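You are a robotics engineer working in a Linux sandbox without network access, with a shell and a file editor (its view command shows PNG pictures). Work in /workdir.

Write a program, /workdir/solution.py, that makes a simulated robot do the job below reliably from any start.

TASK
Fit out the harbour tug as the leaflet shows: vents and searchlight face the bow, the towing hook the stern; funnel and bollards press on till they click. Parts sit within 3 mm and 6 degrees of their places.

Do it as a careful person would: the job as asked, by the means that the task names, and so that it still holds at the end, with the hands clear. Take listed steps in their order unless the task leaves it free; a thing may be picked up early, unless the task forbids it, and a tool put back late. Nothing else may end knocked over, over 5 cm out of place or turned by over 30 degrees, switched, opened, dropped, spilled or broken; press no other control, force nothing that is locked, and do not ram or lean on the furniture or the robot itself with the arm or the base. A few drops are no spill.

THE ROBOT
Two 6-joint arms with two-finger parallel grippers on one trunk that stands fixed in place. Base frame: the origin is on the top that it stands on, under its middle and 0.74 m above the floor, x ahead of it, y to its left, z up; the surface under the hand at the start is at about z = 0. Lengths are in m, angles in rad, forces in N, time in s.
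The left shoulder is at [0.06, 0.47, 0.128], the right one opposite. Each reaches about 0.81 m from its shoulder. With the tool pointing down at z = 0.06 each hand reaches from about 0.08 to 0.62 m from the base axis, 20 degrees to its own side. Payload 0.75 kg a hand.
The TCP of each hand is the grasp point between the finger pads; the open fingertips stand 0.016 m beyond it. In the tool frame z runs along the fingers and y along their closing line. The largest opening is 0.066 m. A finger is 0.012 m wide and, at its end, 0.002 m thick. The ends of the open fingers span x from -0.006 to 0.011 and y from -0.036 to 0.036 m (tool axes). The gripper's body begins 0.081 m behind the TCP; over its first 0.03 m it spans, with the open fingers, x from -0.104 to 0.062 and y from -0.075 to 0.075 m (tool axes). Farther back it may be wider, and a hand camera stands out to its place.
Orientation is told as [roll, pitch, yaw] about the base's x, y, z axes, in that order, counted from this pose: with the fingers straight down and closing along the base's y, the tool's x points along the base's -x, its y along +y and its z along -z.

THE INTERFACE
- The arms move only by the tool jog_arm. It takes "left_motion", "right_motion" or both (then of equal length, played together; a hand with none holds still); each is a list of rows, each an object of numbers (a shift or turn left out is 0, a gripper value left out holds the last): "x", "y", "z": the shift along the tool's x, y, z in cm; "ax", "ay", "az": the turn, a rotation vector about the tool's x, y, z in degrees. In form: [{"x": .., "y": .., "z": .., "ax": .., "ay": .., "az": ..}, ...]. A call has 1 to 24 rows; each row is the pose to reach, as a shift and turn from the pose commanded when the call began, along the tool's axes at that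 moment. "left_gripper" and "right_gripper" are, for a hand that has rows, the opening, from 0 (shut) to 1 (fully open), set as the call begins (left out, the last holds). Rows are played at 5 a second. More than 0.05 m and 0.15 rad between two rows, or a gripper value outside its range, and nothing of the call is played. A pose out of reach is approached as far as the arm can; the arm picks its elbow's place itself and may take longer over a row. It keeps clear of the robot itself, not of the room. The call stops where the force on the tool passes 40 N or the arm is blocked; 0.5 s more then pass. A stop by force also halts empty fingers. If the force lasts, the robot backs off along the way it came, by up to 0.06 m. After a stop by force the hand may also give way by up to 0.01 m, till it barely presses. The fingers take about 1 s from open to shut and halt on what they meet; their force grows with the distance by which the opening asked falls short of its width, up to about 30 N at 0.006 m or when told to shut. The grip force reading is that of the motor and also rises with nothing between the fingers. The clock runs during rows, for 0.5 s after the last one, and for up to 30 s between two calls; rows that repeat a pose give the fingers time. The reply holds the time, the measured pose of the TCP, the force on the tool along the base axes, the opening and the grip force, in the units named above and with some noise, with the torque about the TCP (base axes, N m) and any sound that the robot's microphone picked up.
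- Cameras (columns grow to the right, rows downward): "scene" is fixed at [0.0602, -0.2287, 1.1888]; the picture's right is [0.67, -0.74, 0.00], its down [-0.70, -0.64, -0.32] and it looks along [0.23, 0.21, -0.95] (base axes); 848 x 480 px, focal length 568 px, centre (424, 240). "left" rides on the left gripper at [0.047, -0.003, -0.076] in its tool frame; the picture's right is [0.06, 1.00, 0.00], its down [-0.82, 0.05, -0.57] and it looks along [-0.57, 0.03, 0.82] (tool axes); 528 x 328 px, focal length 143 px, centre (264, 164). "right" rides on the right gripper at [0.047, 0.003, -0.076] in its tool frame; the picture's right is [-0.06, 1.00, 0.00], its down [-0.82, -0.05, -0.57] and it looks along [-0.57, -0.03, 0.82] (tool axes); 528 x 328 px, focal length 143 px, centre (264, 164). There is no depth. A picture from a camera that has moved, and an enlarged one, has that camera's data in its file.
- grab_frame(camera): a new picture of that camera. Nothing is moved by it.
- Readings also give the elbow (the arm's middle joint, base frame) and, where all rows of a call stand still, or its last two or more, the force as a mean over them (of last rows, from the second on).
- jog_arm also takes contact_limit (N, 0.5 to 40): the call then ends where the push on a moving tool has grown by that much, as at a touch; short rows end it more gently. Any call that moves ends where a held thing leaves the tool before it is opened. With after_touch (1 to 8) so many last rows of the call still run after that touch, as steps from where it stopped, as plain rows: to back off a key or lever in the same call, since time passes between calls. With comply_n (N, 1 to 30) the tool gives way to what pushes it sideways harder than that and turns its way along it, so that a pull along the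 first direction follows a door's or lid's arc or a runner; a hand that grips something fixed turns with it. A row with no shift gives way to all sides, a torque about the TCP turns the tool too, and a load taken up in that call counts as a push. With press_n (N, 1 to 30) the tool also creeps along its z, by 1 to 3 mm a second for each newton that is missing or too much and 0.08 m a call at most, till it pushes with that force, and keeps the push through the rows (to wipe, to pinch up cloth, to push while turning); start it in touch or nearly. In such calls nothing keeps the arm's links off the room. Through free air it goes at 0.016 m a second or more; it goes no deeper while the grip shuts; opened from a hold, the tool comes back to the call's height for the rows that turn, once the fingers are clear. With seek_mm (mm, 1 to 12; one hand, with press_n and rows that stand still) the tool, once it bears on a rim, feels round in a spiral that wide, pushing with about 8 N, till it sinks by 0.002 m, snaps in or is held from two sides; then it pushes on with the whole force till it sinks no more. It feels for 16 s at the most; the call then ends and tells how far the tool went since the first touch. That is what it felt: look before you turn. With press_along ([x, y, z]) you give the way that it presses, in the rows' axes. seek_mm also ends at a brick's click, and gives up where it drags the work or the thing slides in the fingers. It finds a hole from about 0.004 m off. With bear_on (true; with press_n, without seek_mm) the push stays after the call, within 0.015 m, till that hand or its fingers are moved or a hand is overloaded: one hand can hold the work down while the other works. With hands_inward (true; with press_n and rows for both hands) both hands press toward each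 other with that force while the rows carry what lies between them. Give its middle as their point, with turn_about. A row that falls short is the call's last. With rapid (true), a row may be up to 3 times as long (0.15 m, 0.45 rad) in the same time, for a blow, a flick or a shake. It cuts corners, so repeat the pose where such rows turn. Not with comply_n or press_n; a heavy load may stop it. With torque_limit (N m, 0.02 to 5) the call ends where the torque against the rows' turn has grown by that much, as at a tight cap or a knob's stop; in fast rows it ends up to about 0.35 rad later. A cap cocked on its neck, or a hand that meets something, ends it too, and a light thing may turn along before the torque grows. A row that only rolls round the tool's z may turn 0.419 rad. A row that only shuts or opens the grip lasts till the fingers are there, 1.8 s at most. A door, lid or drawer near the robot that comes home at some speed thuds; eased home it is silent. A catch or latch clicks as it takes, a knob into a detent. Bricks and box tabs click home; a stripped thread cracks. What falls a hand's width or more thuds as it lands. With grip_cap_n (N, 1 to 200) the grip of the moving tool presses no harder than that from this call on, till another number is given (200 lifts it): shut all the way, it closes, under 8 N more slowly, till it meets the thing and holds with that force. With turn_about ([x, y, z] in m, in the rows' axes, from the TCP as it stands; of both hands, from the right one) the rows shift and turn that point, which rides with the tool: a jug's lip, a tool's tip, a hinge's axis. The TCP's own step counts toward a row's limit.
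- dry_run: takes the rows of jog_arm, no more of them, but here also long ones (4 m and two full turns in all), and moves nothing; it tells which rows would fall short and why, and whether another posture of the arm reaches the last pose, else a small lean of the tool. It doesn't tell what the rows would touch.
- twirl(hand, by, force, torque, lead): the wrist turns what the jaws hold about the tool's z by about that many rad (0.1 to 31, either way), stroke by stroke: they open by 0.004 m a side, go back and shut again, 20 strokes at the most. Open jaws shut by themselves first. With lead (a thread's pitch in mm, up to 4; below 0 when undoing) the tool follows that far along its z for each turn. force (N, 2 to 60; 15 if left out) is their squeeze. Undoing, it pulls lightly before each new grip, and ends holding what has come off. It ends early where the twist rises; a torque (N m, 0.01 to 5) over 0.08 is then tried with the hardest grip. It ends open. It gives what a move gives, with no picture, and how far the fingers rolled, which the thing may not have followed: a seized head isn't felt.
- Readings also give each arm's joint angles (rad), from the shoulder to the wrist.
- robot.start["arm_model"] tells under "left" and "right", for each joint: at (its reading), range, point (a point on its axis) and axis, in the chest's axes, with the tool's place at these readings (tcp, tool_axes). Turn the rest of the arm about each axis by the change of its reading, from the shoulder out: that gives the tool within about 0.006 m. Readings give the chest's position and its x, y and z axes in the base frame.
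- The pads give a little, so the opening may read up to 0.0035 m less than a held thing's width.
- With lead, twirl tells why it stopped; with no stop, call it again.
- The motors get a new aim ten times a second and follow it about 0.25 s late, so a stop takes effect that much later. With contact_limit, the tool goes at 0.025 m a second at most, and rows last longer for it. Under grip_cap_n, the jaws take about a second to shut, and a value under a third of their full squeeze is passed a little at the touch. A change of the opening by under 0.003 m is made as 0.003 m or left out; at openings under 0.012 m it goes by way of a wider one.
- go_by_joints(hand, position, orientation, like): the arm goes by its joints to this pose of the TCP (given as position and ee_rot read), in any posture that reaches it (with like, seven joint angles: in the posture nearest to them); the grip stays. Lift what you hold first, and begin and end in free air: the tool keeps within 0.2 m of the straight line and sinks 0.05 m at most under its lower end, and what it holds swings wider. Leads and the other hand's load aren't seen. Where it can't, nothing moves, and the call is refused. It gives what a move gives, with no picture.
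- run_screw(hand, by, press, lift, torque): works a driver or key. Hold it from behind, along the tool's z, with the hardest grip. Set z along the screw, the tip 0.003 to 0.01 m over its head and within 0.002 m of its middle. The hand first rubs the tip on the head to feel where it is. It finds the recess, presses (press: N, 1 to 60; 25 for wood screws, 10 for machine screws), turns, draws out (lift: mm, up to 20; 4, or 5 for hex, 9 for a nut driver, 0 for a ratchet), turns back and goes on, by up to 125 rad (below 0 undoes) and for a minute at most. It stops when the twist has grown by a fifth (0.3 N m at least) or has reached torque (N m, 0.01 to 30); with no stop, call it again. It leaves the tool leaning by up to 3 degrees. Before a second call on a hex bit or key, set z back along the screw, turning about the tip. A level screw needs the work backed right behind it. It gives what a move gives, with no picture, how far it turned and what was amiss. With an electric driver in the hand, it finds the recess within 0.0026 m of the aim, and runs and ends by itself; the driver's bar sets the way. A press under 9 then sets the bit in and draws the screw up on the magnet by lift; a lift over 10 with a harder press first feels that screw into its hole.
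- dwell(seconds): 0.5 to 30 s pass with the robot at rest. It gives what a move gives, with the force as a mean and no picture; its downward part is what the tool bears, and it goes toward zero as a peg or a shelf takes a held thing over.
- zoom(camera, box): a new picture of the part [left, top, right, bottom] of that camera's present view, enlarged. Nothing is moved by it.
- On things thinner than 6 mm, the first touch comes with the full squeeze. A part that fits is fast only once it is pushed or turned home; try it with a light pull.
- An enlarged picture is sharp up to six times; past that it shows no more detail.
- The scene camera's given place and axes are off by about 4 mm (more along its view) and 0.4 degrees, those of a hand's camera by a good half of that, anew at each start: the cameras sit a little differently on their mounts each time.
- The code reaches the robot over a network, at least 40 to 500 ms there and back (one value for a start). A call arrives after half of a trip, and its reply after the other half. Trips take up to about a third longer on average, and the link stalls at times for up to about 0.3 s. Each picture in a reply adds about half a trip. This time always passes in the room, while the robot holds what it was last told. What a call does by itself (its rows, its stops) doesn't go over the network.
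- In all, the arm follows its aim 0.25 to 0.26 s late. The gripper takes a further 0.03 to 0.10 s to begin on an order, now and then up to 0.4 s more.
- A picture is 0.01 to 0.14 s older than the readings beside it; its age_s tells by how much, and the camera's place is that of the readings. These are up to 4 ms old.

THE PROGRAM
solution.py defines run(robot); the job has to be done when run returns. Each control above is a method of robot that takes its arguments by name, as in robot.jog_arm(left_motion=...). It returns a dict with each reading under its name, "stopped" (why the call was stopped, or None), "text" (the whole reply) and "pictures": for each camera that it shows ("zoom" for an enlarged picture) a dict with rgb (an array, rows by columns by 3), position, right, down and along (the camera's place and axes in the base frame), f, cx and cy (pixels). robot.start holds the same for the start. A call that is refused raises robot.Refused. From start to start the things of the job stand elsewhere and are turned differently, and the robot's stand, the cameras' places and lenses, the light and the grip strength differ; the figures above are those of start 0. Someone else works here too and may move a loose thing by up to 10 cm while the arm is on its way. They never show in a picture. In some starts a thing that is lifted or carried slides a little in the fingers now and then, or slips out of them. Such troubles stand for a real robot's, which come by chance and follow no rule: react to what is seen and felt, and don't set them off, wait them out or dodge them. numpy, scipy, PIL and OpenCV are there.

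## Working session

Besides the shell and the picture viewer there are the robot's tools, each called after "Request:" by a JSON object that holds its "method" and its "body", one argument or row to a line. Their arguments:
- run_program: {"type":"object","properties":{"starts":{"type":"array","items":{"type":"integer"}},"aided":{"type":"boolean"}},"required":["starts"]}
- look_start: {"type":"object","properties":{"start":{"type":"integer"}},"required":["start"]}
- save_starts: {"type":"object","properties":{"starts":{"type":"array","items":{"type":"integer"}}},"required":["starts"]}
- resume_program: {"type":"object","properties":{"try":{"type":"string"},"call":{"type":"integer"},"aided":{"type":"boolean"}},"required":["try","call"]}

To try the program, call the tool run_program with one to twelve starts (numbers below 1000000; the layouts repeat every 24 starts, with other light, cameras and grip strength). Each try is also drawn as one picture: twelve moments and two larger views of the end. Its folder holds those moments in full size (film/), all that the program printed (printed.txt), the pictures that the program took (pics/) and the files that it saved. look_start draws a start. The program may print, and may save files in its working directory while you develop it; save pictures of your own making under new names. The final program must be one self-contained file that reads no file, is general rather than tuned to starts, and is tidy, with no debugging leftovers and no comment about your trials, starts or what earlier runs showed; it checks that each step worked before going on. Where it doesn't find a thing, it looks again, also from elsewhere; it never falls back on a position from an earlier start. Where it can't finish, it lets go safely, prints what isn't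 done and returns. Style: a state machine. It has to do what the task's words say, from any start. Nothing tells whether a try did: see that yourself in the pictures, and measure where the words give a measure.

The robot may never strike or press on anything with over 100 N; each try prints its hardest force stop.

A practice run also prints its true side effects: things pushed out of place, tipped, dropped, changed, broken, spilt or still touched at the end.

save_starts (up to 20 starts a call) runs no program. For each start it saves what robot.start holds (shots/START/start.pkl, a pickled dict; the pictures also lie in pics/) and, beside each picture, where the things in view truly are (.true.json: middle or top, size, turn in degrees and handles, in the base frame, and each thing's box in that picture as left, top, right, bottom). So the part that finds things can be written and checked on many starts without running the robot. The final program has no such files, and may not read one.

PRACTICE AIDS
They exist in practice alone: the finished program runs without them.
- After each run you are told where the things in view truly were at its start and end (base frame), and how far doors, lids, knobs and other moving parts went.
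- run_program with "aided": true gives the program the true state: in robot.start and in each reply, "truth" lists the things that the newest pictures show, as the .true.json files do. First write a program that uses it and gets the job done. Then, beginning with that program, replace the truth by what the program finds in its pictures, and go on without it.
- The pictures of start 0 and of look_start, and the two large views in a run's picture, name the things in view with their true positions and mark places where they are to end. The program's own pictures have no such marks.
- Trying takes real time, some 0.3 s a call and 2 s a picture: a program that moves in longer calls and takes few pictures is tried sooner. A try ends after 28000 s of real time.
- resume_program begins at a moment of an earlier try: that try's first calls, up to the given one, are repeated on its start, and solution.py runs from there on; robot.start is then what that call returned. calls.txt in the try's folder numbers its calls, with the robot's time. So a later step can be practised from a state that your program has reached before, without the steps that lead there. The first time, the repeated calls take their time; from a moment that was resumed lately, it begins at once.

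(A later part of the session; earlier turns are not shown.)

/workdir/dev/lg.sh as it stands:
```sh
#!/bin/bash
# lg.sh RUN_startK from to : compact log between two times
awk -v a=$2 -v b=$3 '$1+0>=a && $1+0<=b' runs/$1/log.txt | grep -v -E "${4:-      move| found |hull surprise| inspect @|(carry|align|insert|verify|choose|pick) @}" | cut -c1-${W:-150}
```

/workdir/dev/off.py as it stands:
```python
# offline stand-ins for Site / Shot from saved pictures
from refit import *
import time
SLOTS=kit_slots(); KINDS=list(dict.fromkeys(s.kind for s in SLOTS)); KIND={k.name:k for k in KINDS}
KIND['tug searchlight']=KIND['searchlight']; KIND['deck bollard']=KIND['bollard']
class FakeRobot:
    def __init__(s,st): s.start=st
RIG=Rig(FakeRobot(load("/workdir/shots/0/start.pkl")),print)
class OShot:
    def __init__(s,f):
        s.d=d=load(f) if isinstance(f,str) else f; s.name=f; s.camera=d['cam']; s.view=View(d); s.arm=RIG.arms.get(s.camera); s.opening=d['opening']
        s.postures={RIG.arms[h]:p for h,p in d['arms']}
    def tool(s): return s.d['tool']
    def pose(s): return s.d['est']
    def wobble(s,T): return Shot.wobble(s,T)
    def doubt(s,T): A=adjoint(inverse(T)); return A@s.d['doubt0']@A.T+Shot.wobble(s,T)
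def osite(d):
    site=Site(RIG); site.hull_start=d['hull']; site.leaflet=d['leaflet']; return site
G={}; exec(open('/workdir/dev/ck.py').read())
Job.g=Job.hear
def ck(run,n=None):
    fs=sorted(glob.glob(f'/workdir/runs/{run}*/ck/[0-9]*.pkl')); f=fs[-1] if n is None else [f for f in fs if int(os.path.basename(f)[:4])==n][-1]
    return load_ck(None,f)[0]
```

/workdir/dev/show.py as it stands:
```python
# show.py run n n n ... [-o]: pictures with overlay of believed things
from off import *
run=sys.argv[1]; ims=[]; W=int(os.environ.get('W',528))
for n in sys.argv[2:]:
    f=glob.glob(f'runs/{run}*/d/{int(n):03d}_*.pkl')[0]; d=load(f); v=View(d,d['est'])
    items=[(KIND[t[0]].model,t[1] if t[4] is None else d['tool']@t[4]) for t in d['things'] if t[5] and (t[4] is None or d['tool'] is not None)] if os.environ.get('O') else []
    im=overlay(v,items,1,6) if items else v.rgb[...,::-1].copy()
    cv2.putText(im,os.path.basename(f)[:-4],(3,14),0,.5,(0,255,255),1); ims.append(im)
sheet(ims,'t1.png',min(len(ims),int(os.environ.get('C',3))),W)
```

Request:
{"method": "run_program", "body": {
  "starts": [1020,1021,1022,1023,1024,1025,1029,1032,1033,1037,1039,1040]
}}

```text
start 1020: the program ran to its end; ended at 1109 s after 916 calls; force stops 0; side effects: none; picture: runs/031_start1020/film.png
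truly, at the start (base frame, m): ballast weight middle [0.15, -0.06, 0.011], turned 86.0 degrees; drive motor middle [0.472, -0.003, 0.014], turned 143.0 degrees; battery pack middle [0.415, -0.286, 0.013], turned 146.0 degrees; radio receiver middle [0.263, -0.214, 0.011], turned 18.0 degrees; engine casing middle [0.356, 0.339, 0.023], turned -25.0 degrees; cowl vent middle [0.185, 0.289, 0.021], turned -29.0 degrees; cowl vent middle [0.224, -0.023, 0.021], turned 135.0 degrees; deckhouse middle [0.509, -0.144, 0.025], turned -26.0 degrees; wheelhouse middle [0.25, -0.297, 0.02], turned 176.0 degrees; wheelhouse roof middle [0.422, -0.423, 0.01], turned 172.0 degrees; tug searchlight middle [0.309, -0.249, 0.013], turned 8.0 degrees; mast middle [0.234, -0.096, 0.065], turned -9.0 degrees; anchor winch middle [0.111, -0.237, 0.015], turned -59.0 degrees; towing post middle [0.193, 0.226, 0.014], turned -131.0 degrees; lifeboat middle [0.291, 0.185, 0.013], turned -28.0 degrees; funnel middle [0.507, 0.178, 0.016], turned -147.0 degrees
truly, at the end (base frame, m): engine casing middle [0.37, 0.008, 0.087], turned -90.0 degrees; cowl vent middle [0.352, 0.031, 0.121], turned -90.0 degrees; cowl vent middle [0.388, 0.031, 0.121], turned -90.0 degrees; deckhouse middle [0.37, -0.093, 0.089], turned -90.0 degrees; wheelhouse middle [0.37, -0.109, 0.126], turned -90.0 degrees; wheelhouse roof middle [0.37, -0.109, 0.15], turned -90.0 degrees; tug searchlight middle [0.37, -0.11, 0.164], turned -90.0 degrees; mast middle [0.37, -0.16, 0.143], turned -90.0 degrees; anchor winch middle [0.37, -0.205, 0.093], turned 90.0 degrees; towing post middle [0.37, 0.074, 0.092], turned -90.0 degrees; lifeboat middle [0.37, 0.125, 0.091], turned -90.0 degrees; funnel middle [0.37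, -0.012, 0.131], turned -164.0 degrees; deck bollard middle [0.333, 0.115, 0.089], turned -179.0 degrees; deck bollard middle [0.41, -0.172, 0.089], turned -144.0 degrees; deck bollard middle [0.407, 0.115, 0.089], turned 171.0 degrees; deck bollard middle [0.33, -0.172, 0.089], turned 1.0 degrees
The tug is fitted out.
fitted 20 time 1109.3 real 1576 cpu 137

start 1021: the program ran to its end; ended at 1325 s after 1015 calls; force stops 1, the hardest at 40 N; side effects: none; picture: runs/031_start1021/film.png
truly, at the start (base frame, m): ballast weight middle [0.036, -0.264, 0.011], turned 150.0 degrees; drive motor middle [0.228, 0.075, 0.014], turned 138.0 degrees; battery pack middle [0.49, -0.204, 0.013], turned -177.0 degrees; radio receiver middle [0.273, -0.529, 0.011], turned 19.0 degrees; engine casing middle [0.125, 0.115, 0.023], turned 74.0 degrees; cowl vent middle [0.32, 0.263, 0.021], turned -172.0 degrees; cowl vent middle [0.171, -0.15, 0.021], turned 101.0 degrees; deckhouse middle [0.426, -0.503, 0.025], turned 112.0 degrees; wheelhouse middle [0.049, -0.166, 0.02], turned 93.0 degrees; wheelhouse roof middle [0.522, -0.285, 0.01], turned -169.0 degrees; tug searchlight middle [0.191, -0.215, 0.013], turned 15.0 degrees; mast middle [0.534, -0.407, 0.065], turned -162.0 degrees; anchor winch middle [0.178, -0.387, 0.015], turned -17.0 degrees; towing post middle [0.518, 0.095, 0.014], turned -146.0 degrees; lifeboat middle [0.478, 0.041, 0.013], turned -5.0 degrees; funnel middle [0.288, 0.008, 0.016], turned -101.0 degrees
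truly, at the end (base frame, m): engine casing middle [0.371, -0.092, 0.087], turned -90.0 degrees; cowl vent middle [0.353, -0.069, 0.121], turned -90.0 degrees; cowl vent middle [0.388, -0.069, 0.121], turned -90.0 degrees; deckhouse middle [0.369, -0.193, 0.089], turned -90.0 degrees; wheelhouse middle [0.369, -0.209, 0.126], turned -90.0 degrees; wheelhouse roof middle [0.37, -0.209, 0.15], turned 90.0 degrees; tug searchlight middle [0.37, -0.209, 0.164], turned -90.0 degrees; mast middle [0.37, -0.26, 0.143], turned -90.0 degrees; anchor winch middle [0.37, -0.305, 0.093], turned -90.0 degrees; towing post middle [0.37, -0.026, 0.092], turned -91.0 degrees; lifeboat middle [0.37, 0.025, 0.091], turned -90.0 degrees; funnel middle [0.371, -0.112, 0.131], turned -79.0 degrees; deck bollard middle [0.33, -0.272, 0.089], turned -13.0 degrees; deck bollard middle [0.407, 0.015, 0.089], turned 113.0 degrees; deck bollard middle [0.333, 0.015, 0.089], turned -39.0 degrees; deck bollard middle [0.41, -0.272, 0.089], turned -47.0 degrees
The tug is fitted out.
fitted 20 time 1324.7 real 1826 cpu 158

start 1022: the program ran to its end; ended at 1505 s after 891 calls; force stops 0; side effects: none; picture: runs/031_start1022/film.png
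truly, at the start (base frame, m): ballast weight middle [0.245, 0.342, 0.011], turned 33.0 degrees; drive motor middle [0.247, 0.157, 0.014], turned 3.0 degrees; battery pack middle [0.296, -0.201, 0.013], turned 86.0 degrees; radio receiver middle [0.15, -0.05, 0.011], turned 81.0 degrees; engine casing middle [0.121, 0.302, 0.023], turned 97.0 degrees; cowl vent middle [0.441, 0.233, 0.021], turned 131.0 degrees; cowl vent middle [0.15, 0.183, 0.021], turned 39.0 degrees; deckhouse middle [0.273, -0.337, 0.025], turned 89.0 degrees; wheelhouse middle [0.26, 0.057, 0.02], turned -132.0 degrees; wheelhouse roof middle [0.64, -0.237, 0.01], turned -129.0 degrees; tug searchlight middle [0.086, -0.081, 0.013], turned -22.0 degrees; mast middle [0.472, -0.3, 0.065], turned -97.0 degrees; anchor winch middle [0.0, -0.207, 0.015], turned -63.0 degrees; towing post middle [0.314, 0.249, 0.014], turned 126.0 degrees; lifeboat middle [0.484, 0.125, 0.013], turned 97.0 degrees; funnel middle [0.476, -0.121, 0.016], turned -165.0 degrees
truly, at the end (base frame, m): engine casing middle [0.37, 0.008, 0.087], turned -90.0 degrees; cowl vent middle [0.387, 0.032, 0.121], turned -90.0 degrees; cowl vent middle [0.352, 0.031, 0.121], turned -90.0 degrees; deckhouse middle [0.37, -0.092, 0.089], turned -90.0 degrees; wheelhouse middle [0.371, -0.108, 0.126], turned -90.0 degrees; wheelhouse roof middle [0.371, -0.108, 0.15], turned -90.0 degrees; tug searchlight middle [0.371, -0.109, 0.164], turned -90.0 degrees; mast middle [0.37, -0.16, 0.143], turned -92.0 degrees; anchor winch middle [0.37, -0.205, 0.093], turned 90.0 degrees; towing post middle [0.37, 0.075, 0.092], turned -90.0 degrees; lifeboat middle [0.37, 0.125, 0.091], turned -90.0 degrees; funnel middle [0.37, -0.012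, 0.131], turned -28.0 degrees; deck bollard middle [0.41, -0.172, 0.089], turned -175.0 degrees; deck bollard middle [0.33, -0.172, 0.089], turned -47.0 degrees; deck bollard middle [0.407, 0.115, 0.089], turned -152.0 degrees; deck bollard middle [0.333, 0.115, 0.089], turned 25.0 degrees
The tug is fitted out.
fitted 20 time 1504.5 real 1854 cpu 131

start 1023: the program ran to its end; ended at 957 s after 755 calls; force stops 0; side effects: none; picture: runs/031_start1023/film.png
truly, at the start (base frame, m): ballast weight middle [0.247, 0.3, 0.011], turned -18.0 degrees; drive motor middle [0.048, 0.079, 0.014], turned 48.0 degrees; battery pack middle [0.253, 0.201, 0.013], turned 167.0 degrees; radio receiver middle [0.255, -0.31, 0.011], turned 92.0 degrees; engine casing middle [0.451, 0.073, 0.023], turned 102.0 degrees; cowl vent middle [0.433, 0.21, 0.021], turned 167.0 degrees; cowl vent middle [0.18, 0.286, 0.021], turned 90.0 degrees; deckhouse middle [0.325, -0.278, 0.025], turned 82.0 degrees; wheelhouse middle [0.045, -0.247, 0.02], turned 7.0 degrees; wheelhouse roof middle [0.199, -0.214, 0.01], turned -113.0 degrees; tug searchlight middle [0.13, -0.215, 0.013], turned 177.0 degrees; mast middle [0.17, -0.315, 0.065], turned -129.0 degrees; anchor winch middle [0.379, -0.377, 0.015], turned -104.0 degrees; towing post middle [0.167, 0.245, 0.014], turned 111.0 degrees; lifeboat middle [0.443, 0.261, 0.013], turned -177.0 degrees; funnel middle [0.165, 0.045, 0.016], turned 63.0 degrees
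truly, at the end (base frame, m): ballast weight middle [0.32, 0.038, 0.075], turned 90.0 degrees; drive motor middle [0.32, 0.08, 0.078], turned 90.0 degrees; battery pack middle [0.32, -0.021, 0.077], turned 90.0 degrees; engine casing middle [0.32, 0.058, 0.087], turned -90.0 degrees; cowl vent middle [0.338, 0.082, 0.121], turned -90.0 degrees; cowl vent middle [0.302, 0.082, 0.121], turned -90.0 degrees; deckhouse middle [0.32, -0.043, 0.089], turned -90.0 degrees; wheelhouse middle [0.32, -0.059, 0.126], turned -90.0 degrees; wheelhouse roof middle [0.32, -0.058, 0.15], turned 90.0 degrees; tug searchlight middle [0.32, -0.059, 0.164], turned -90.0 degrees; mast middle [0.32, -0.11, 0.143], turned -90.0 degrees; anchor winch middle [0.32, -0.155, 0.093], turned -90.0 degrees; towing post middle [0.32, 0.124, 0.092], turned -90.0 degrees; lifeboat middle [0.32, 0.175, 0.091], turned 90.0 degrees; funnel middle [0.32, 0.038, 0.131], turned -164.0 degrees; deck bollard middle [0.36, -0.122, 0.089], turned 158.0 degrees
The tug is fitted out.
fitted 20 time 956.7 real 1339 cpu 101

start 1024: the program ran to its end; ended at 1194 s after 844 calls; force stops 0; side effects: none; picture: runs/031_start1024/film.png
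truly, at the start (base frame, m): ballast weight middle [0.213, -0.066, 0.011], turned 11.0 degrees; drive motor middle [0.07, 0.15, 0.014], turned -20.0 degrees; battery pack middle [0.208, -0.202, 0.013], turned -18.0 degrees; radio receiver middle [0.208, 0.003, 0.011], turned 96.0 degrees; engine casing middle [0.335, 0.217, 0.023], turned -76.0 degrees; cowl vent middle [0.139, -0.132, 0.021], turned 123.0 degrees; cowl vent middle [0.459, 0.073, 0.021], turned -116.0 degrees; deckhouse middle [0.064, -0.225, 0.025], turned 154.0 degrees; wheelhouse middle [0.167, -0.287, 0.02], turned 126.0 degrees; wheelhouse roof middle [0.452, -0.144, 0.01], turned 15.0 degrees; tug searchlight middle [0.361, -0.392, 0.013], turned 49.0 degrees; mast middle [0.383, -0.328, 0.065], turned 67.0 degrees; anchor winch middle [0.093, -0.076, 0.015], turned -15.0 degrees; towing post middle [0.082, 0.031, 0.014], turned 9.0 degrees; lifeboat middle [0.204, 0.154, 0.013], turned -170.0 degrees; funnel middle [0.426, -0.054, 0.016], turned 117.0 degrees
truly, at the end (base frame, m): engine casing middle [0.32, 0.008, 0.087], turned -90.0 degrees; cowl vent middle [0.302, 0.031, 0.121], turned -90.0 degrees; cowl vent middle [0.337, 0.031, 0.121], turned -90.0 degrees; deckhouse middle [0.32, -0.093, 0.089], turned -90.0 degrees; wheelhouse middle [0.32, -0.109, 0.126], turned -90.0 degrees; wheelhouse roof middle [0.321, -0.108, 0.15], turned -90.0 degrees; tug searchlight middle [0.321, -0.109, 0.164], turned -90.0 degrees; mast middle [0.32, -0.16, 0.143], turned 90.0 degrees; anchor winch middle [0.32, -0.205, 0.093], turned -90.0 degrees; towing post middle [0.32, 0.074, 0.092], turned -90.0 degrees; lifeboat middle [0.32, 0.125, 0.091], turned -90.0 degrees; funnel middle [0.319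, -0.012, 0.131], turned -7.0 degrees; deck bollard middle [0.357, 0.115, 0.089], turned -170.0 degrees; deck bollard middle [0.36, -0.172, 0.089], turned -140.0 degrees; deck bollard middle [0.283, 0.115, 0.089], turned 180.0 degrees; deck bollard middle [0.28, -0.172, 0.089], turned -7.0 degrees
The tug is fitted out.
fitted 20 time 1194.1 real 1600 cpu 119

start 1025: the program ran to its end; ended at 1361 s after 1020 calls; force stops 0; side effects: none; picture: runs/031_start1025/film.png
truly, at the start (base frame, m): ballast weight middle [0.194, -0.03, 0.011], turned -23.0 degrees; drive motor middle [0.1, 0.251, 0.014], turned -112.0 degrees; battery pack middle [0.451, -0.162, 0.013], turned -31.0 degrees; radio receiver middle [0.472, 0.028, 0.011], turned 78.0 degrees; engine casing middle [0.355, 0.265, 0.023], turned -74.0 degrees; cowl vent middle [0.408, 0.4, 0.021], turned 107.0 degrees; cowl vent middle [0.27, 0.264, 0.021], turned 155.0 degrees; deckhouse middle [0.462, -0.353, 0.025], turned -30.0 degrees; wheelhouse middle [0.158, -0.227, 0.02], turned 121.0 degrees; wheelhouse roof middle [0.141, -0.334, 0.01], turned 29.0 degrees; tug searchlight middle [0.448, -0.113, 0.013], turned 72.0 degrees; mast middle [0.249, -0.225, 0.065], turned 8.0 degrees; anchor winch middle [0.131, -0.132, 0.015], turned 171.0 degrees; towing post middle [0.477, -0.037, 0.014], turned 166.0 degrees; lifeboat middle [0.135, 0.336, 0.013], turned -154.0 degrees; funnel middle [0.438, 0.148, 0.016], turned -103.0 degrees
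truly, at the end (base frame, m): ballast weight middle [0.32, 0.038, 0.075], turned -90.0 degrees; drive motor middle [0.32, 0.079, 0.078], turned -90.0 degrees; engine casing middle [0.32, 0.058, 0.087], turned -90.0 degrees; cowl vent middle [0.338, 0.081, 0.121], turned -90.0 degrees; cowl vent middle [0.303, 0.081, 0.121], turned -90.0 degrees; deckhouse middle [0.32, -0.042, 0.089], turned -90.0 degrees; wheelhouse middle [0.32, -0.058, 0.126], turned -90.0 degrees; wheelhouse roof middle [0.32, -0.059, 0.15], turned -90.0 degrees; tug searchlight middle [0.32, -0.059, 0.164], turned -90.0 degrees; mast middle [0.32, -0.11, 0.143], turned -90.0 degrees; anchor winch middle [0.32, -0.155, 0.093], turned 90.0 degrees; towing post middle [0.32, 0.124, 0.092], turned -90.0 degrees; lifeboat middle [0.32, 0.175, 0.091], turned -90.0 degrees; funnel middle [0.32, 0.038, 0.131], turned 68.0 degrees; deck bollard middle [0.28, -0.122, 0.089], turned -12.0 degrees; deck bollard middle [0.36, -0.122, 0.089], turned -41.0 degrees
The tug is fitted out.
fitted 20 time 1360.7 real 1781 cpu 98

start 1029: the program ran to its end; ended at 1205 s after 787 calls; force stops 0; side effects: none; picture: runs/031_start1029/film.png
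truly, at the start (base frame, m): ballast weight middle [0.181, 0.107, 0.011], turned 39.0 degrees; drive motor middle [0.466, 0.267, 0.014], turned 175.0 degrees; battery pack middle [0.506, -0.098, 0.013], turned -120.0 degrees; radio receiver middle [0.227, -0.015, 0.011], turned 16.0 degrees; engine casing middle [0.332, 0.342, 0.023], turned -40.0 degrees; cowl vent middle [0.055, 0.23, 0.021], turned -136.0 degrees; cowl vent middle [0.223, 0.354, 0.021], turned -167.0 degrees; deckhouse middle [0.058, -0.254, 0.025], turned -179.0 degrees; wheelhouse middle [0.271, -0.125, 0.02], turned -80.0 degrees; wheelhouse roof middle [0.538, -0.252, 0.01], turned -162.0 degrees; tug searchlight middle [0.269, -0.26, 0.013], turned -74.0 degrees; mast middle [0.527, 0.078, 0.065], turned -34.0 degrees; anchor winch middle [0.36, -0.29, 0.015], turned 27.0 degrees; towing post middle [0.131, 0.191, 0.014], turned -139.0 degrees; lifeboat middle [0.558, 0.382, 0.013], turned 33.0 degrees; funnel middle [0.275, 0.1, 0.016], turned -94.0 degrees
truly, at the end (base frame, m): engine casing middle [0.37, 0.108, 0.087], turned -90.0 degrees; cowl vent middle [0.387, 0.132, 0.121], turned -90.0 degrees; cowl vent middle [0.351, 0.132, 0.121], turned -90.0 degrees; deckhouse middle [0.37, 0.007, 0.089], turned -90.0 degrees; wheelhouse middle [0.37, -0.009, 0.126], turned -90.0 degrees; wheelhouse roof middle [0.37, -0.009, 0.15], turned -90.0 degrees; tug searchlight middle [0.37, -0.009, 0.164], turned -90.0 degrees; mast middle [0.37, -0.06, 0.144], turned -90.0 degrees; anchor winch middle [0.37, -0.105, 0.093], turned -90.0 degrees; towing post middle [0.37, 0.174, 0.092], turned -89.0 degrees; lifeboat middle [0.37, 0.225, 0.091], turned -90.0 degrees; funnel middle [0.37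, 0.088, 0.131], turned 58.0 degrees; deck bollard middle [0.41, -0.072, 0.089], turned 138.0 degrees; deck bollard middle [0.33, -0.072, 0.089], turned 50.0 degrees; deck bollard middle [0.333, 0.215, 0.089], turned 160.0 degrees; deck bollard middle [0.407, 0.215, 0.089], turned -174.0 degrees
The tug is fitted out.
fitted 20 time 1205.0 real 1771 cpu 290

start 1032: the program ran to its end; ended at 1319 s after 778 calls; force stops 0; side effects: none; picture: runs/031_start1032/film.png
truly, at the start (base frame, m): ballast weight middle [0.018, 0.192, 0.011], turned -165.0 degrees; drive motor middle [0.306, 0.299, 0.014], turned -124.0 degrees; battery pack middle [0.329, -0.242, 0.013], turned 24.0 degrees; radio receiver middle [0.201, 0.097, 0.011], turned -62.0 degrees; engine casing middle [0.361, 0.419, 0.023], turned 109.0 degrees; cowl vent middle [0.075, 0.16, 0.021], turned -115.0 degrees; cowl vent middle [0.468, 0.276, 0.021], turned -164.0 degrees; deckhouse middle [0.553, -0.135, 0.025], turned -80.0 degrees; wheelhouse middle [0.54, -0.328, 0.02], turned -83.0 degrees; wheelhouse roof middle [0.331, -0.337, 0.01], turned 64.0 degrees; tug searchlight middle [0.018, -0.122, 0.013], turned -95.0 degrees; mast middle [0.463, 0.027, 0.065], turned 172.0 degrees; anchor winch middle [0.205, -0.11, 0.015], turned 132.0 degrees; towing post middle [0.526, 0.216, 0.014], turned -101.0 degrees; lifeboat middle [0.524, 0.418, 0.013], turned -30.0 degrees; funnel middle [0.169, 0.249, 0.016], turned 69.0 degrees
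truly, at the end (base frame, m): ballast weight middle [0.37, 0.088, 0.075], turned -90.0 degrees; radio receiver middle [0.37, -0.014, 0.075], turned -90.0 degrees; engine casing middle [0.37, 0.109, 0.087], turned -90.0 degrees; cowl vent middle [0.388, 0.132, 0.121], turned -90.0 degrees; cowl vent middle [0.352, 0.132, 0.121], turned -90.0 degrees; deckhouse middle [0.37, 0.007, 0.089], turned -90.0 degrees; wheelhouse middle [0.37, -0.01, 0.126], turned 90.0 degrees; wheelhouse roof middle [0.37, -0.01, 0.15], turned 90.0 degrees; tug searchlight middle [0.37, -0.01, 0.164], turned -90.0 degrees; mast middle [0.37, -0.06, 0.143], turned -90.0 degrees; anchor winch middle [0.37, -0.105, 0.093], turned 90.0 degrees; towing post middle [0.37, 0.174, 0.092], turned -90.0 degrees; lifeboat middle [0.37, 0.225, 0.091], turned 90.0 degrees; funnel middle [0.37, 0.089, 0.131], turned -174.0 degrees; deck bollard middle [0.41, -0.072, 0.089], turned -166.0 degrees; deck bollard middle [0.407, 0.215, 0.089], turned 168.0 degrees
The tug is fitted out.
fitted 20 time 1319.0 real 1656 cpu 119

start 1033: the program ran to its end; ended at 1107 s after 869 calls; force stops 0; side effects: none; picture: runs/031_start1033/film.png
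truly, at the start (base frame, m): ballast weight middle [0.21, 0.341, 0.011], turned 164.0 degrees; drive motor middle [0.057, 0.148, 0.014], turned 134.0 degrees; battery pack middle [0.483, 0.123, 0.013], turned 29.0 degrees; radio receiver middle [0.287, 0.1, 0.011], turned -126.0 degrees; engine casing middle [0.414, 0.354, 0.023], turned 121.0 degrees; cowl vent middle [0.264, 0.341, 0.021], turned -173.0 degrees; cowl vent middle [0.099, 0.348, 0.021], turned 92.0 degrees; deckhouse middle [0.345, -0.263, 0.025], turned -85.0 degrees; wheelhouse middle [0.208, -0.11, 0.02], turned -124.0 degrees; wheelhouse roof middle [0.179, -0.309, 0.01], turned 26.0 degrees; tug searchlight middle [0.22, -0.022, 0.013], turned 93.0 degrees; mast middle [0.552, -0.3, 0.065], turned 1.0 degrees; anchor winch middle [0.429, -0.186, 0.015], turned 47.0 degrees; towing post middle [0.496, -0.016, 0.014], turned -146.0 degrees; lifeboat middle [0.228, 0.248, 0.013], turned 137.0 degrees; funnel middle [0.489, 0.043, 0.016], turned 155.0 degrees
truly, at the end (base frame, m): drive motor middle [0.37, 0.13, 0.078], turned 90.0 degrees; battery pack middle [0.37, 0.028, 0.077], turned 90.0 degrees; engine casing middle [0.37, 0.109, 0.087], turned -90.0 degrees; cowl vent middle [0.387, 0.132, 0.121], turned -90.0 degrees; cowl vent middle [0.351, 0.132, 0.121], turned -90.0 degrees; deckhouse middle [0.37, 0.007, 0.089], turned -90.0 degrees; wheelhouse middle [0.37, -0.009, 0.126], turned 90.0 degrees; wheelhouse roof middle [0.37, -0.009, 0.15], turned -90.0 degrees; tug searchlight middle [0.37, -0.009, 0.164], turned -90.0 degrees; mast middle [0.37, -0.06, 0.143], turned -90.0 degrees; anchor winch middle [0.37, -0.105, 0.093], turned 90.0 degrees; towing post middle [0.37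, 0.174, 0.092], turned -90.0 degrees; lifeboat middle [0.37, 0.225, 0.091], turned -90.0 degrees; funnel middle [0.369, 0.089, 0.131], turned -148.0 degrees; deck bollard middle [0.41, -0.072, 0.089], turned -155.0 degrees; deck bollard middle [0.333, 0.215, 0.089], turned 25.0 degrees
The tug is fitted out.
fitted 20 time 1106.8 real 1530 cpu 127

start 1037: the program ran to its end; ended at 1104 s after 813 calls; force stops 0; side effects: none; picture: runs/031_start1037/film.png
truly, at the start (base frame, m): ballast weight middle [0.157, -0.073, 0.011], turned -103.0 degrees; drive motor middle [0.35, 0.221, 0.014], turned 114.0 degrees; battery pack middle [0.208, 0.014, 0.013], turned -19.0 degrees; radio receiver middle [0.223, -0.073, 0.011], turned 62.0 degrees; engine casing middle [0.445, 0.07, 0.023], turned -19.0 degrees; cowl vent middle [0.293, 0.262, 0.021], turned -63.0 degrees; cowl vent middle [0.046, 0.12, 0.021], turned -10.0 degrees; deckhouse middle [0.078, -0.279, 0.025], turned 69.0 degrees; wheelhouse middle [0.303, -0.481, 0.02], turned 23.0 degrees; wheelhouse roof middle [0.434, -0.249, 0.01], turned 34.0 degrees; tug searchlight middle [0.091, -0.047, 0.013], turned 166.0 degrees; mast middle [0.268, -0.317, 0.065], turned -152.0 degrees; anchor winch middle [0.241, -0.254, 0.015], turned -22.0 degrees; towing post middle [0.221, -0.125, 0.014], turned -34.0 degrees; lifeboat middle [0.088, 0.187, 0.013], turned -151.0 degrees; funnel middle [0.193, 0.171, 0.016], turned 10.0 degrees
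truly, at the end (base frame, m): drive motor middle [0.32, 0.03, 0.078], turned 90.0 degrees; engine casing middle [0.32, 0.009, 0.087], turned -90.0 degrees; cowl vent middle [0.338, 0.032, 0.121], turned -90.0 degrees; cowl vent middle [0.302, 0.032, 0.121], turned -90.0 degrees; deckhouse middle [0.32, -0.093, 0.089], turned -90.0 degrees; wheelhouse middle [0.32, -0.108, 0.126], turned -90.0 degrees; wheelhouse roof middle [0.32, -0.108, 0.15], turned 90.0 degrees; tug searchlight middle [0.319, -0.109, 0.164], turned -89.0 degrees; mast middle [0.32, -0.16, 0.143], turned -90.0 degrees; anchor winch middle [0.32, -0.205, 0.093], turned -90.0 degrees; towing post middle [0.32, 0.074, 0.092], turned -90.0 degrees; lifeboat middle [0.32, 0.125, 0.091], turned 90.0 degrees; funnel middle [0.32, -0.011, 0.131], turned -153.0 degrees; deck bollard middle [0.283, 0.115, 0.089], turned 155.0 degrees; deck bollard middle [0.36, -0.172, 0.089], turned -119.0 degrees; deck bollard middle [0.357, 0.115, 0.089], turned 178.0 degrees
The tug is fitted out.
fitted 20 time 1103.8 real 1496 cpu 102

start 1039: the program ran to its end; ended at 977 s after 796 calls; force stops 0; side effects: none; picture: runs/031_start1039/film.png
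truly, at the start (base frame, m): ballast weight middle [0.14, 0.234, 0.011], turned -35.0 degrees; drive motor middle [0.337, 0.423, 0.014], turned 7.0 degrees; battery pack middle [0.12, -0.15, 0.013], turned -154.0 degrees; radio receiver middle [0.088, -0.243, 0.011], turned 82.0 degrees; engine casing middle [0.286, 0.304, 0.023], turned 73.0 degrees; cowl vent middle [0.025, 0.187, 0.021], turned -28.0 degrees; cowl vent middle [0.155, 0.334, 0.021], turned -108.0 degrees; deckhouse middle [0.3, -0.248, 0.025], turned 72.0 degrees; wheelhouse middle [0.164, 0.004, 0.02], turned -56.0 degrees; wheelhouse roof middle [0.412, -0.036, 0.01], turned 115.0 degrees; tug searchlight middle [0.399, -0.243, 0.013], turned 29.0 degrees; mast middle [0.358, 0.039, 0.065], turned 44.0 degrees; anchor winch middle [0.169, -0.225, 0.015], turned 126.0 degrees; towing post middle [0.166, 0.069, 0.014], turned -125.0 degrees; lifeboat middle [0.401, 0.188, 0.013], turned 93.0 degrees; funnel middle [0.214, 0.445, 0.016], turned 0.0 degrees
truly, at the end (base frame, m): ballast weight middle [0.27, 0.088, 0.075], turned -89.0 degrees; drive motor middle [0.27, 0.13, 0.078], turned 90.0 degrees; battery pack middle [0.27, 0.028, 0.077], turned -90.0 degrees; radio receiver middle [0.27, -0.013, 0.075], turned 90.0 degrees; engine casing middle [0.27, 0.109, 0.087], turned -90.0 degrees; cowl vent middle [0.289, 0.132, 0.121], turned -90.0 degrees; cowl vent middle [0.253, 0.132, 0.121], turned -90.0 degrees; deckhouse middle [0.271, 0.008, 0.089], turned -90.0 degrees; wheelhouse middle [0.271, -0.008, 0.126], turned -89.0 degrees; wheelhouse roof middle [0.271, -0.008, 0.15], turned 91.0 degrees; tug searchlight middle [0.272, -0.008, 0.164], turned -89.0 degrees; mast middle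 [0.27, -0.06, 0.143], turned 88.0 degrees; anchor winch middle [0.27, -0.105, 0.093], turned 90.0 degrees; towing post middle [0.27, 0.174, 0.092], turned -90.0 degrees; lifeboat middle [0.27, 0.225, 0.091], turned -90.0 degrees; funnel middle [0.27, 0.089, 0.131], turned -147.0 degrees
The tug is fitted out.
fitted 20 time 977.1 real 1379 cpu 104

start 1040: the program ran to its end; ended at 1222 s after 810 calls; force stops 0; side effects: none; picture: runs/031_start1040/film.png
truly, at the start (base frame, m): ballast weight middle [0.078, -0.078, 0.011], turned -67.0 degrees; drive motor middle [0.517, 0.038, 0.014], turned 159.0 degrees; battery pack middle [0.26, -0.082, 0.013], turned -123.0 degrees; radio receiver middle [0.239, -0.001, 0.011], turned -52.0 degrees; engine casing middle [0.395, 0.362, 0.023], turned -102.0 degrees; cowl vent middle [0.224, 0.292, 0.021], turned -137.0 degrees; cowl vent middle [0.477, 0.158, 0.021], turned 157.0 degrees; deckhouse middle [0.49, -0.063, 0.025], turned 17.0 degrees; wheelhouse middle [0.414, -0.364, 0.02], turned 37.0 degrees; wheelhouse roof middle [0.32, -0.336, 0.01], turned 136.0 degrees; tug searchlight middle [0.21, -0.194, 0.013], turned -75.0 degrees; mast middle [0.454, -0.223, 0.065], turned 89.0 degrees; anchor winch middle [0.145, -0.266, 0.015], turned -90.0 degrees; towing post middle [0.145, 0.146, 0.014], turned 61.0 degrees; lifeboat middle [0.481, 0.299, 0.013], turned -106.0 degrees; funnel middle [0.254, 0.166, 0.016], turned 2.0 degrees
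truly, at the end (base frame, m): engine casing middle [0.37, 0.059, 0.087], turned -90.0 degrees; cowl vent middle [0.388, 0.082, 0.121], turned -90.0 degrees; cowl vent middle [0.352, 0.082, 0.121], turned -90.0 degrees; deckhouse middle [0.369, -0.043, 0.089], turned -90.0 degrees; wheelhouse middle [0.369, -0.059, 0.126], turned -90.0 degrees; wheelhouse roof middle [0.369, -0.059, 0.15], turned -90.0 degrees; tug searchlight middle [0.37, -0.059, 0.164], turned -90.0 degrees; mast middle [0.37, -0.11, 0.143], turned 90.0 degrees; anchor winch middle [0.37, -0.155, 0.093], turned -90.0 degrees; towing post middle [0.37, 0.124, 0.092], turned -90.0 degrees; lifeboat middle [0.37, 0.175, 0.091], turned -90.0 degrees; funnel middle [0.37, 0.039, 0.131], turned 155.0 degrees; deck bollard middle [0.41, -0.122, 0.089], turned -153.0 degrees; deck bollard middle [0.33, -0.122, 0.089], turned -72.0 degrees; deck bollard middle [0.407, 0.165, 0.089], turned 177.0 degrees; deck bollard middle [0.333, 0.165, 0.089], turned -165.0 degrees
The tug is fitted out.
fitted 20 time 1222.2 real 1587 cpu 106
```

```bash
cd /workdir; for d in runs/031_*; do echo "== $d"; cut -c1-170 $d/events.txt; done
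```

```text
== runs/031_start1020

== runs/031_start1021
316s    grasp False lifeboat w 0.0 of 25.3
320s look_about lifeboat
682s TROUBLE press bollard stopped in row 10 (left hand): the force on the tool passed its limit at 40 N (the readings are from after the stop); the commanded pose is now
912s TROUBLE pick lifeboat stopped in row 2 (left hand): the held thing left the tool; the commanded pose is now the measured one
913s find_dropped lifeboat
920s look_about lifeboat
== runs/031_start1022
1115s    #215 seated False funnel sup0.13 n402 tint0.00 sh1.00 s-154 [-0.3  2.1  9.3 -2.4 -2.   0.9] v []
1115s feel funnel
1135s    #218 seated False funnel sup0.14 n359 tint0.05 sh1.00 s-128 [ 1.5  2.6 -2.5 -6.8  3.4 -0.9] v []
1140s    #221 seated False funnel sup0.11 n421 tint0.09 sh1.00 s-151 [ 2.3  1.   4.5  3.2  1.3 -0.6] v []
1140s mend funnel
1140s look_about funnel
1342s look_about searchlight
== runs/031_start1023
112s look_about drive motor
== runs/031_start1024
928s TROUBLE carry funnel stopped in row 1 (right hand): the held thing left the tool; the commanded pose is now the measured one
930s find_dropped funnel
936s look_about funnel
951s TROUBLE carry funnel stopped in row 5 (right hand): the held thing left the tool; the commanded pose is now the measured one
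953s find_dropped funnel
959s look_about funnel
== runs/031_start1025

== runs/031_start1029
340s    grasp False engine casing w 0.0 of 58.0
344s look_about engine casing
== runs/031_start1032
227s TROUBLE carry ballast weight stopped in row 4 (left hand): the held thing left the tool; the commanded pose is now the measured one
229s find_dropped ballast weight
237s look_about ballast weight
== runs/031_start1033

== runs/031_start1037
1068s    #265 seated False towing post sup0.61 n181 tint0.40 sh1.00 s35 [-2.1  1.  -0.4 -0.1 -0.3 -0.6] v [-147. -138. -115.]
== runs/031_start1039

== runs/031_start1040
371s    #107 seated False engine casing sup0.68 n359 tint0.77 sh0.89 s322 [-0.9  1.6  2.5  0.2 -0.1  0.2] v [-1536.  -488. -1582.]
```

```bash
cd /workdir && W=170 dev/lg.sh 031_start1022 1075 1160 'hull|ground'; echo; W=170 dev/lg.sh 031_start1021 668 690 'hull|ground'
```

```text
1082.3    #207 confirm funnel sup0.86 n256 tint0.87 sh1.00 s305 [-1.7  0.3  1.2  0.4  0.2  0.2]
1082.3 pick @628
1084.2       move [-0.3  0.  -1.1 -0.3  0.4 -0.2]  
1085.5       move [-0.5 -1.9  0.5  0.   0.1  0. ]  
1086.8       move [-0.3 -0.3  1.5  0.1  0.1 -0.1]  
1087.9       move [-0.1  0.1 -0.7  0.1  0.2  0. ]  
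1092.9    grasp True funnel w 30.2 of 32.0
1094.2       move [ 0.6  0.8 -0.3  0.   0.3  0. ]  
1094.2 carry @635
1099.0 align @636
1099.0    #208 grip sup0.49 n192 tint0.60 sh0.98 s67 [-2.2  1.1  6.9 -4.5  0.8 -3.9] w 30.7
1099.0 carry @637
1100.8 align @638
1100.8    #209 grip sup0.50 n196 tint0.56 sh0.97 s59 [-0.   0.1  0.1 -0.3  0.1 -0.4] w 30.7
1100.8 insert @641
1104.2       move [ 0.2  1.5 -0.3 -0.2  0.   0.4]  
1105.6       move [-0.6  0.2 -1.1  0.1  0.   0. ]  
1107.2       move [-1.   0.2 -7.2 -0.6  0.5 -0.1] push 2 [-0.3, 1.0, 3.3]
1107.2    bear 2.5 left -7.2 at [-1.5 -0.4 -3.3 -0.6  0.5 -0.1]
1109.5       move [-1.  -0.7 -2.4 -0.3  0.7 -0. ] push 5 [2.6, 4.6, 0.3]
1109.5    bear 5.0 left -2.4 at [-3.2 -1.4 -2.6 -0.9  1.2 -0.1]
1109.5    #212 grip sup0.52 n178 tint0.58 sh0.97 s60 [-0.1 -0.1 -0.1 -0.6 -0.2 -0.1] w 30.7
1109.5    TRY funnel True 1 [-3.3 -2.  -2.6 -1.5  1.2 -0.3] rise -2.0 lean 36
1111.3       move [-0.5 -1.1 -5.  -0.7  0.6  0.1] push 2 [-7.8, -12.6, -3.4]
1114.7       move [ 1.  -0.1  0.3  0.1 -0.3  0. ]  
1114.7 verify @649
1114.7 EVENT    #215 seated False funnel sup0.13 n402 tint0.00 sh1.00 s-154 [-0.3  2.1  9.3 -2.4 -2.   0.9] v []
1114.7 feel @652
1114.7 EVENT feel funnel
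1122.0 verify @654
1134.7 EVENT    #218 seated False funnel sup0.14 n359 tint0.05 sh1.00 s-128 [ 1.5  2.6 -2.5 -6.8  3.4 -0.9] v []
1134.7 verify @660
1140.3 EVENT    #221 seated False funnel sup0.11 n421 tint0.09 sh1.00 s-151 [ 2.3  1.   4.5  3.2  1.3 -0.6] v []
1140.3 mend @664
1140.3 EVENT mend funnel
1140.3 look_about @664
1140.3 EVENT look_about funnel
1140.3    #222 found funnel [385. -27. 118.] up-0.0 sh1.00 True
1140.3 search_deck @666
1140.3 inspect @666
1140.3 choose @666
1140.3 review @666
1152.2 verify @668
1152.2    #225 seated True deckhouse sup0.87 n412 tint0.68 sh0.90 s473 [-0.5 -0.7  0.3  0.2  0.1  0. ] v [-3349. -1785. -3288.]
1152.2 choose @670
1152.2 plan_move @670
1152.2 approach @670 funnel right w32 [60d o14 c3.3 sk0|30d o14 c0.9] seat [385. -27. 118.]
1159.5    #226 confirm funnel sup0.82 n329 tint0.29 sh1.00 s183 [ 2.1 -3.4 -2.4 -0.2  0.3 -0.1]
1159.5 pick @672

 669.0       move [ 3.4  1.9  1.7 -0.1 -0.4  0.4] push 4 [-0.1, 0.6, 14.7]
 669.0    bear 4.0 left 1.7
 670.5       move [ 1.9 -1.   4.8 -0.2 -0.3 -0.1]  
 671.3       move [ 0.  -0.6 -0.7 -0.3 -0.1  0. ]  
 672.7       move [ 2.   1.5  1.9  0.3 -0.4  0.1] push 4 [-2.3, 3.8, 13.8]
 672.7    bear 4.0 left 1.9
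 674.6       move [ 0.3  0.6  0.4 -0.  -0.1  0.1] push 9 [5.0, -5.8, 20.4]
 674.6    bear 9 left 0.4
 676.8       move [ 0.7  0.5  0.6  0.3 -0.1 -0.2] push 13 [-12.4, 13.6, 21.9]
 676.8    bear 13 left 0.6
 679.6       move [-0.1  1.4  0.5  0.2  0.   0.2] push 17 [7.8, -9.6, 28.1]
 679.6    bear 17 left 0.5
 682.3    STOP jog_arm stopped in row 10 (left hand): the force on the tool passed its limit at 40 N (the readings are from after the stop); the commanded pose is now the
 682.3       move [ 2.4  0.4  0.8  0.2 -0.  -0.1] push 19 [5.8, -6.3, 4.8]
 682.3 EVENT TROUBLE press bollard stopped in row 10 (left hand): the force on the tool passed its limit at 40 N (the readings are from after the stop); the commanded pos
 682.3 recover @530
 685.6 verify @533
 685.6    #240 seated True bollard sup0.81 n82 tint0.10 sh1.00 s15 [-0.  -0.1  0.2  0.1 -0.   0.1] v []
 685.6 press @535
 687.1       move [ 1.2 -0.7  1.2 -0.2 -0.3  0.1]  
 689.0       move [ 1.  -0.2 -2.9  0.1  0.3  0.1]  
 690.0       move [ 0.1 -0.8 -3.3  0.3  0.   0. ]  
```

```bash
cd /workdir && W=170 dev/lg.sh 031_start1024 905 990 'hull|ground|move'
```

```text
 908.6 choose @625
 908.6 approach @625 funnel right w32 [52d o14 c2.2 sk0|37d o14 c1.2] seat [ 130. -100.   16.]
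 917.1    #209 confirm funnel sup0.90 n264 tint0.90 sh1.00 s328 [ 1.   1.1  1.1  0.3 -0.4  0.1]
 917.1 pick @628
 925.2    grasp True funnel w 30.2 of 32.0
 926.2 carry @634
 928.2    STOP jog_arm stopped in row 1 (right hand): the held thing left the tool; the commanded pose is now the measured one
 928.2 EVENT TROUBLE carry funnel stopped in row 1 (right hand): the held thing left the tool; the commanded pose is now the measured one
 928.2 recover @635
 929.9 find_dropped @636
 929.9 EVENT find_dropped funnel
 936.4 look_about @640
 936.4 EVENT look_about funnel
 936.4    #211 found funnel [ 137. -117.   17.] up0.0 sh0.65 True
 936.4 search_deck @642
 936.4 inspect @642
 936.4 choose @642
 936.4 approach @642 funnel right w32 [52d o14 c2.2 sk0|37d o14 c1.2] seat [ 137. -117.   17.]
 938.9    #212 confirm funnel sup0.91 n277 tint0.91 sh1.00 s337 [ 0.6  0.6  0.1  0.2 -0.2  0.1]
 938.9 pick @644
 947.6    grasp True funnel w 30.5 of 32.0
 948.7 carry @651
 951.3    STOP jog_arm stopped in row 5 (right hand): the held thing left the tool; the commanded pose is now the measured one
 951.3 EVENT TROUBLE carry funnel stopped in row 5 (right hand): the held thing left the tool; the commanded pose is now the measured one
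 951.3 recover @652
 952.9 find_dropped @653
 952.9 EVENT find_dropped funnel
 959.4 look_about @657
 959.4 EVENT look_about funnel
 959.4 search_deck @658
 959.4 survey @658
 963.2    #215 found funnel [159. -39.  16.] up-0.0 sh1.00 False
 963.2 inspect @667
 971.4    #223 found funnel [159. -38.  17.] up-0.0 sh1.00 True
 971.4 inspect @670
 971.4 choose @670
 971.4 approach @670 funnel right w32 [33d o14 c1.9 sk0|60d o14 c2.8] seat [159. -38.  17.]
 976.5    #224 confirm funnel sup0.77 n208 tint0.83 sh1.00 s197 [-0.6 -0.9 -0.6 -0.3  0.1 -0.1]
 976.5 pick @672
 984.6    grasp True funnel w 30.5 of 32.0
 985.7 carry @678
 989.9 align @679
 989.9    #225 grip sup0.84 n242 tint0.39 sh1.00 s128 [-0.7 -0.1  0.3  0.5  0.5 -0.4] w 30.5
 989.9 insert @682
```

```bash
cd /workdir && grep -H "left the tool\|gone from" runs/0{24,25,26,27,28,29,30,31}_*/events.txt | sed 's/runs\///; s/\/events.txt//' | cut -c1-90; O=1 C=3 W=500 python3 dev/show.py 031_start1022 207 208 209 212 215 222
```

```text
024_start4:357s TROUBLE align bollard the part is gone from the fingers
024_start8:196s TROUBLE carry battery pack stopped in row 6 (right hand): the held thing l
025_start31:543s TROUBLE pick bollard stopped in row 2 (right hand): the held thing left t
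025_start32:395s TROUBLE carry engine casing stopped in row 5 (left hand): the held thing 
025_start32:1140s TROUBLE carry funnel stopped in row 7 (left hand): the held thing left t
025_start33:142s TROUBLE carry drive motor stopped in row 5 (left hand): the held thing le
026_start20:167s TROUBLE carry ballast weight stopped in row 5 (left hand): the held thing
026_start20:512s TROUBLE carry bollard stopped in row 5 (left hand): the held thing left t
026_start23:146s TROUBLE carry drive motor stopped in row 1 (left hand): the held thing le
027_start44:782s TROUBLE carry funnel stopped in row 1 (left hand): the held thing left th
027_start45:1134s TROUBLE pick wheelhouse roof stopped in row 3 (right hand): the held thi
027_start51:215s TROUBLE carry ballast weight stopped in row 1 (left hand): the held thing
027_start51:483s TROUBLE carry deckhouse stopped in row 1 (right hand): the held thing lef
028_start48:234s TROUBLE carry ballast weight stopped in row 5 (left hand): the held thing
028_start58:534s TROUBLE carry bollard stopped in row 5 (right hand): the held thing left 
029_start53:166s TROUBLE carry ballast weight stopped in row 5 (right hand): the held thin
029_start53:341s TROUBLE carry engine casing stopped in row 4 (left hand): the held thing 
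030_start1002:484s TROUBLE pick bollard stopped in row 3 (left hand): the held thing left 
030_start1004:1102s TROUBLE carry funnel stopped in row 4 (left hand): the held thing left
031_start1021:912s TROUBLE pick lifeboat stopped in row 2 (left hand): the held thing left
031_start1024:928s TROUBLE carry funnel stopped in row 1 (right hand): the held thing left
031_start1024:951s TROUBLE carry funnel stopped in row 5 (right hand): the held thing left
031_start1032:227s TROUBLE carry ballast weight stopped in row 4 (left hand): the held thi
```

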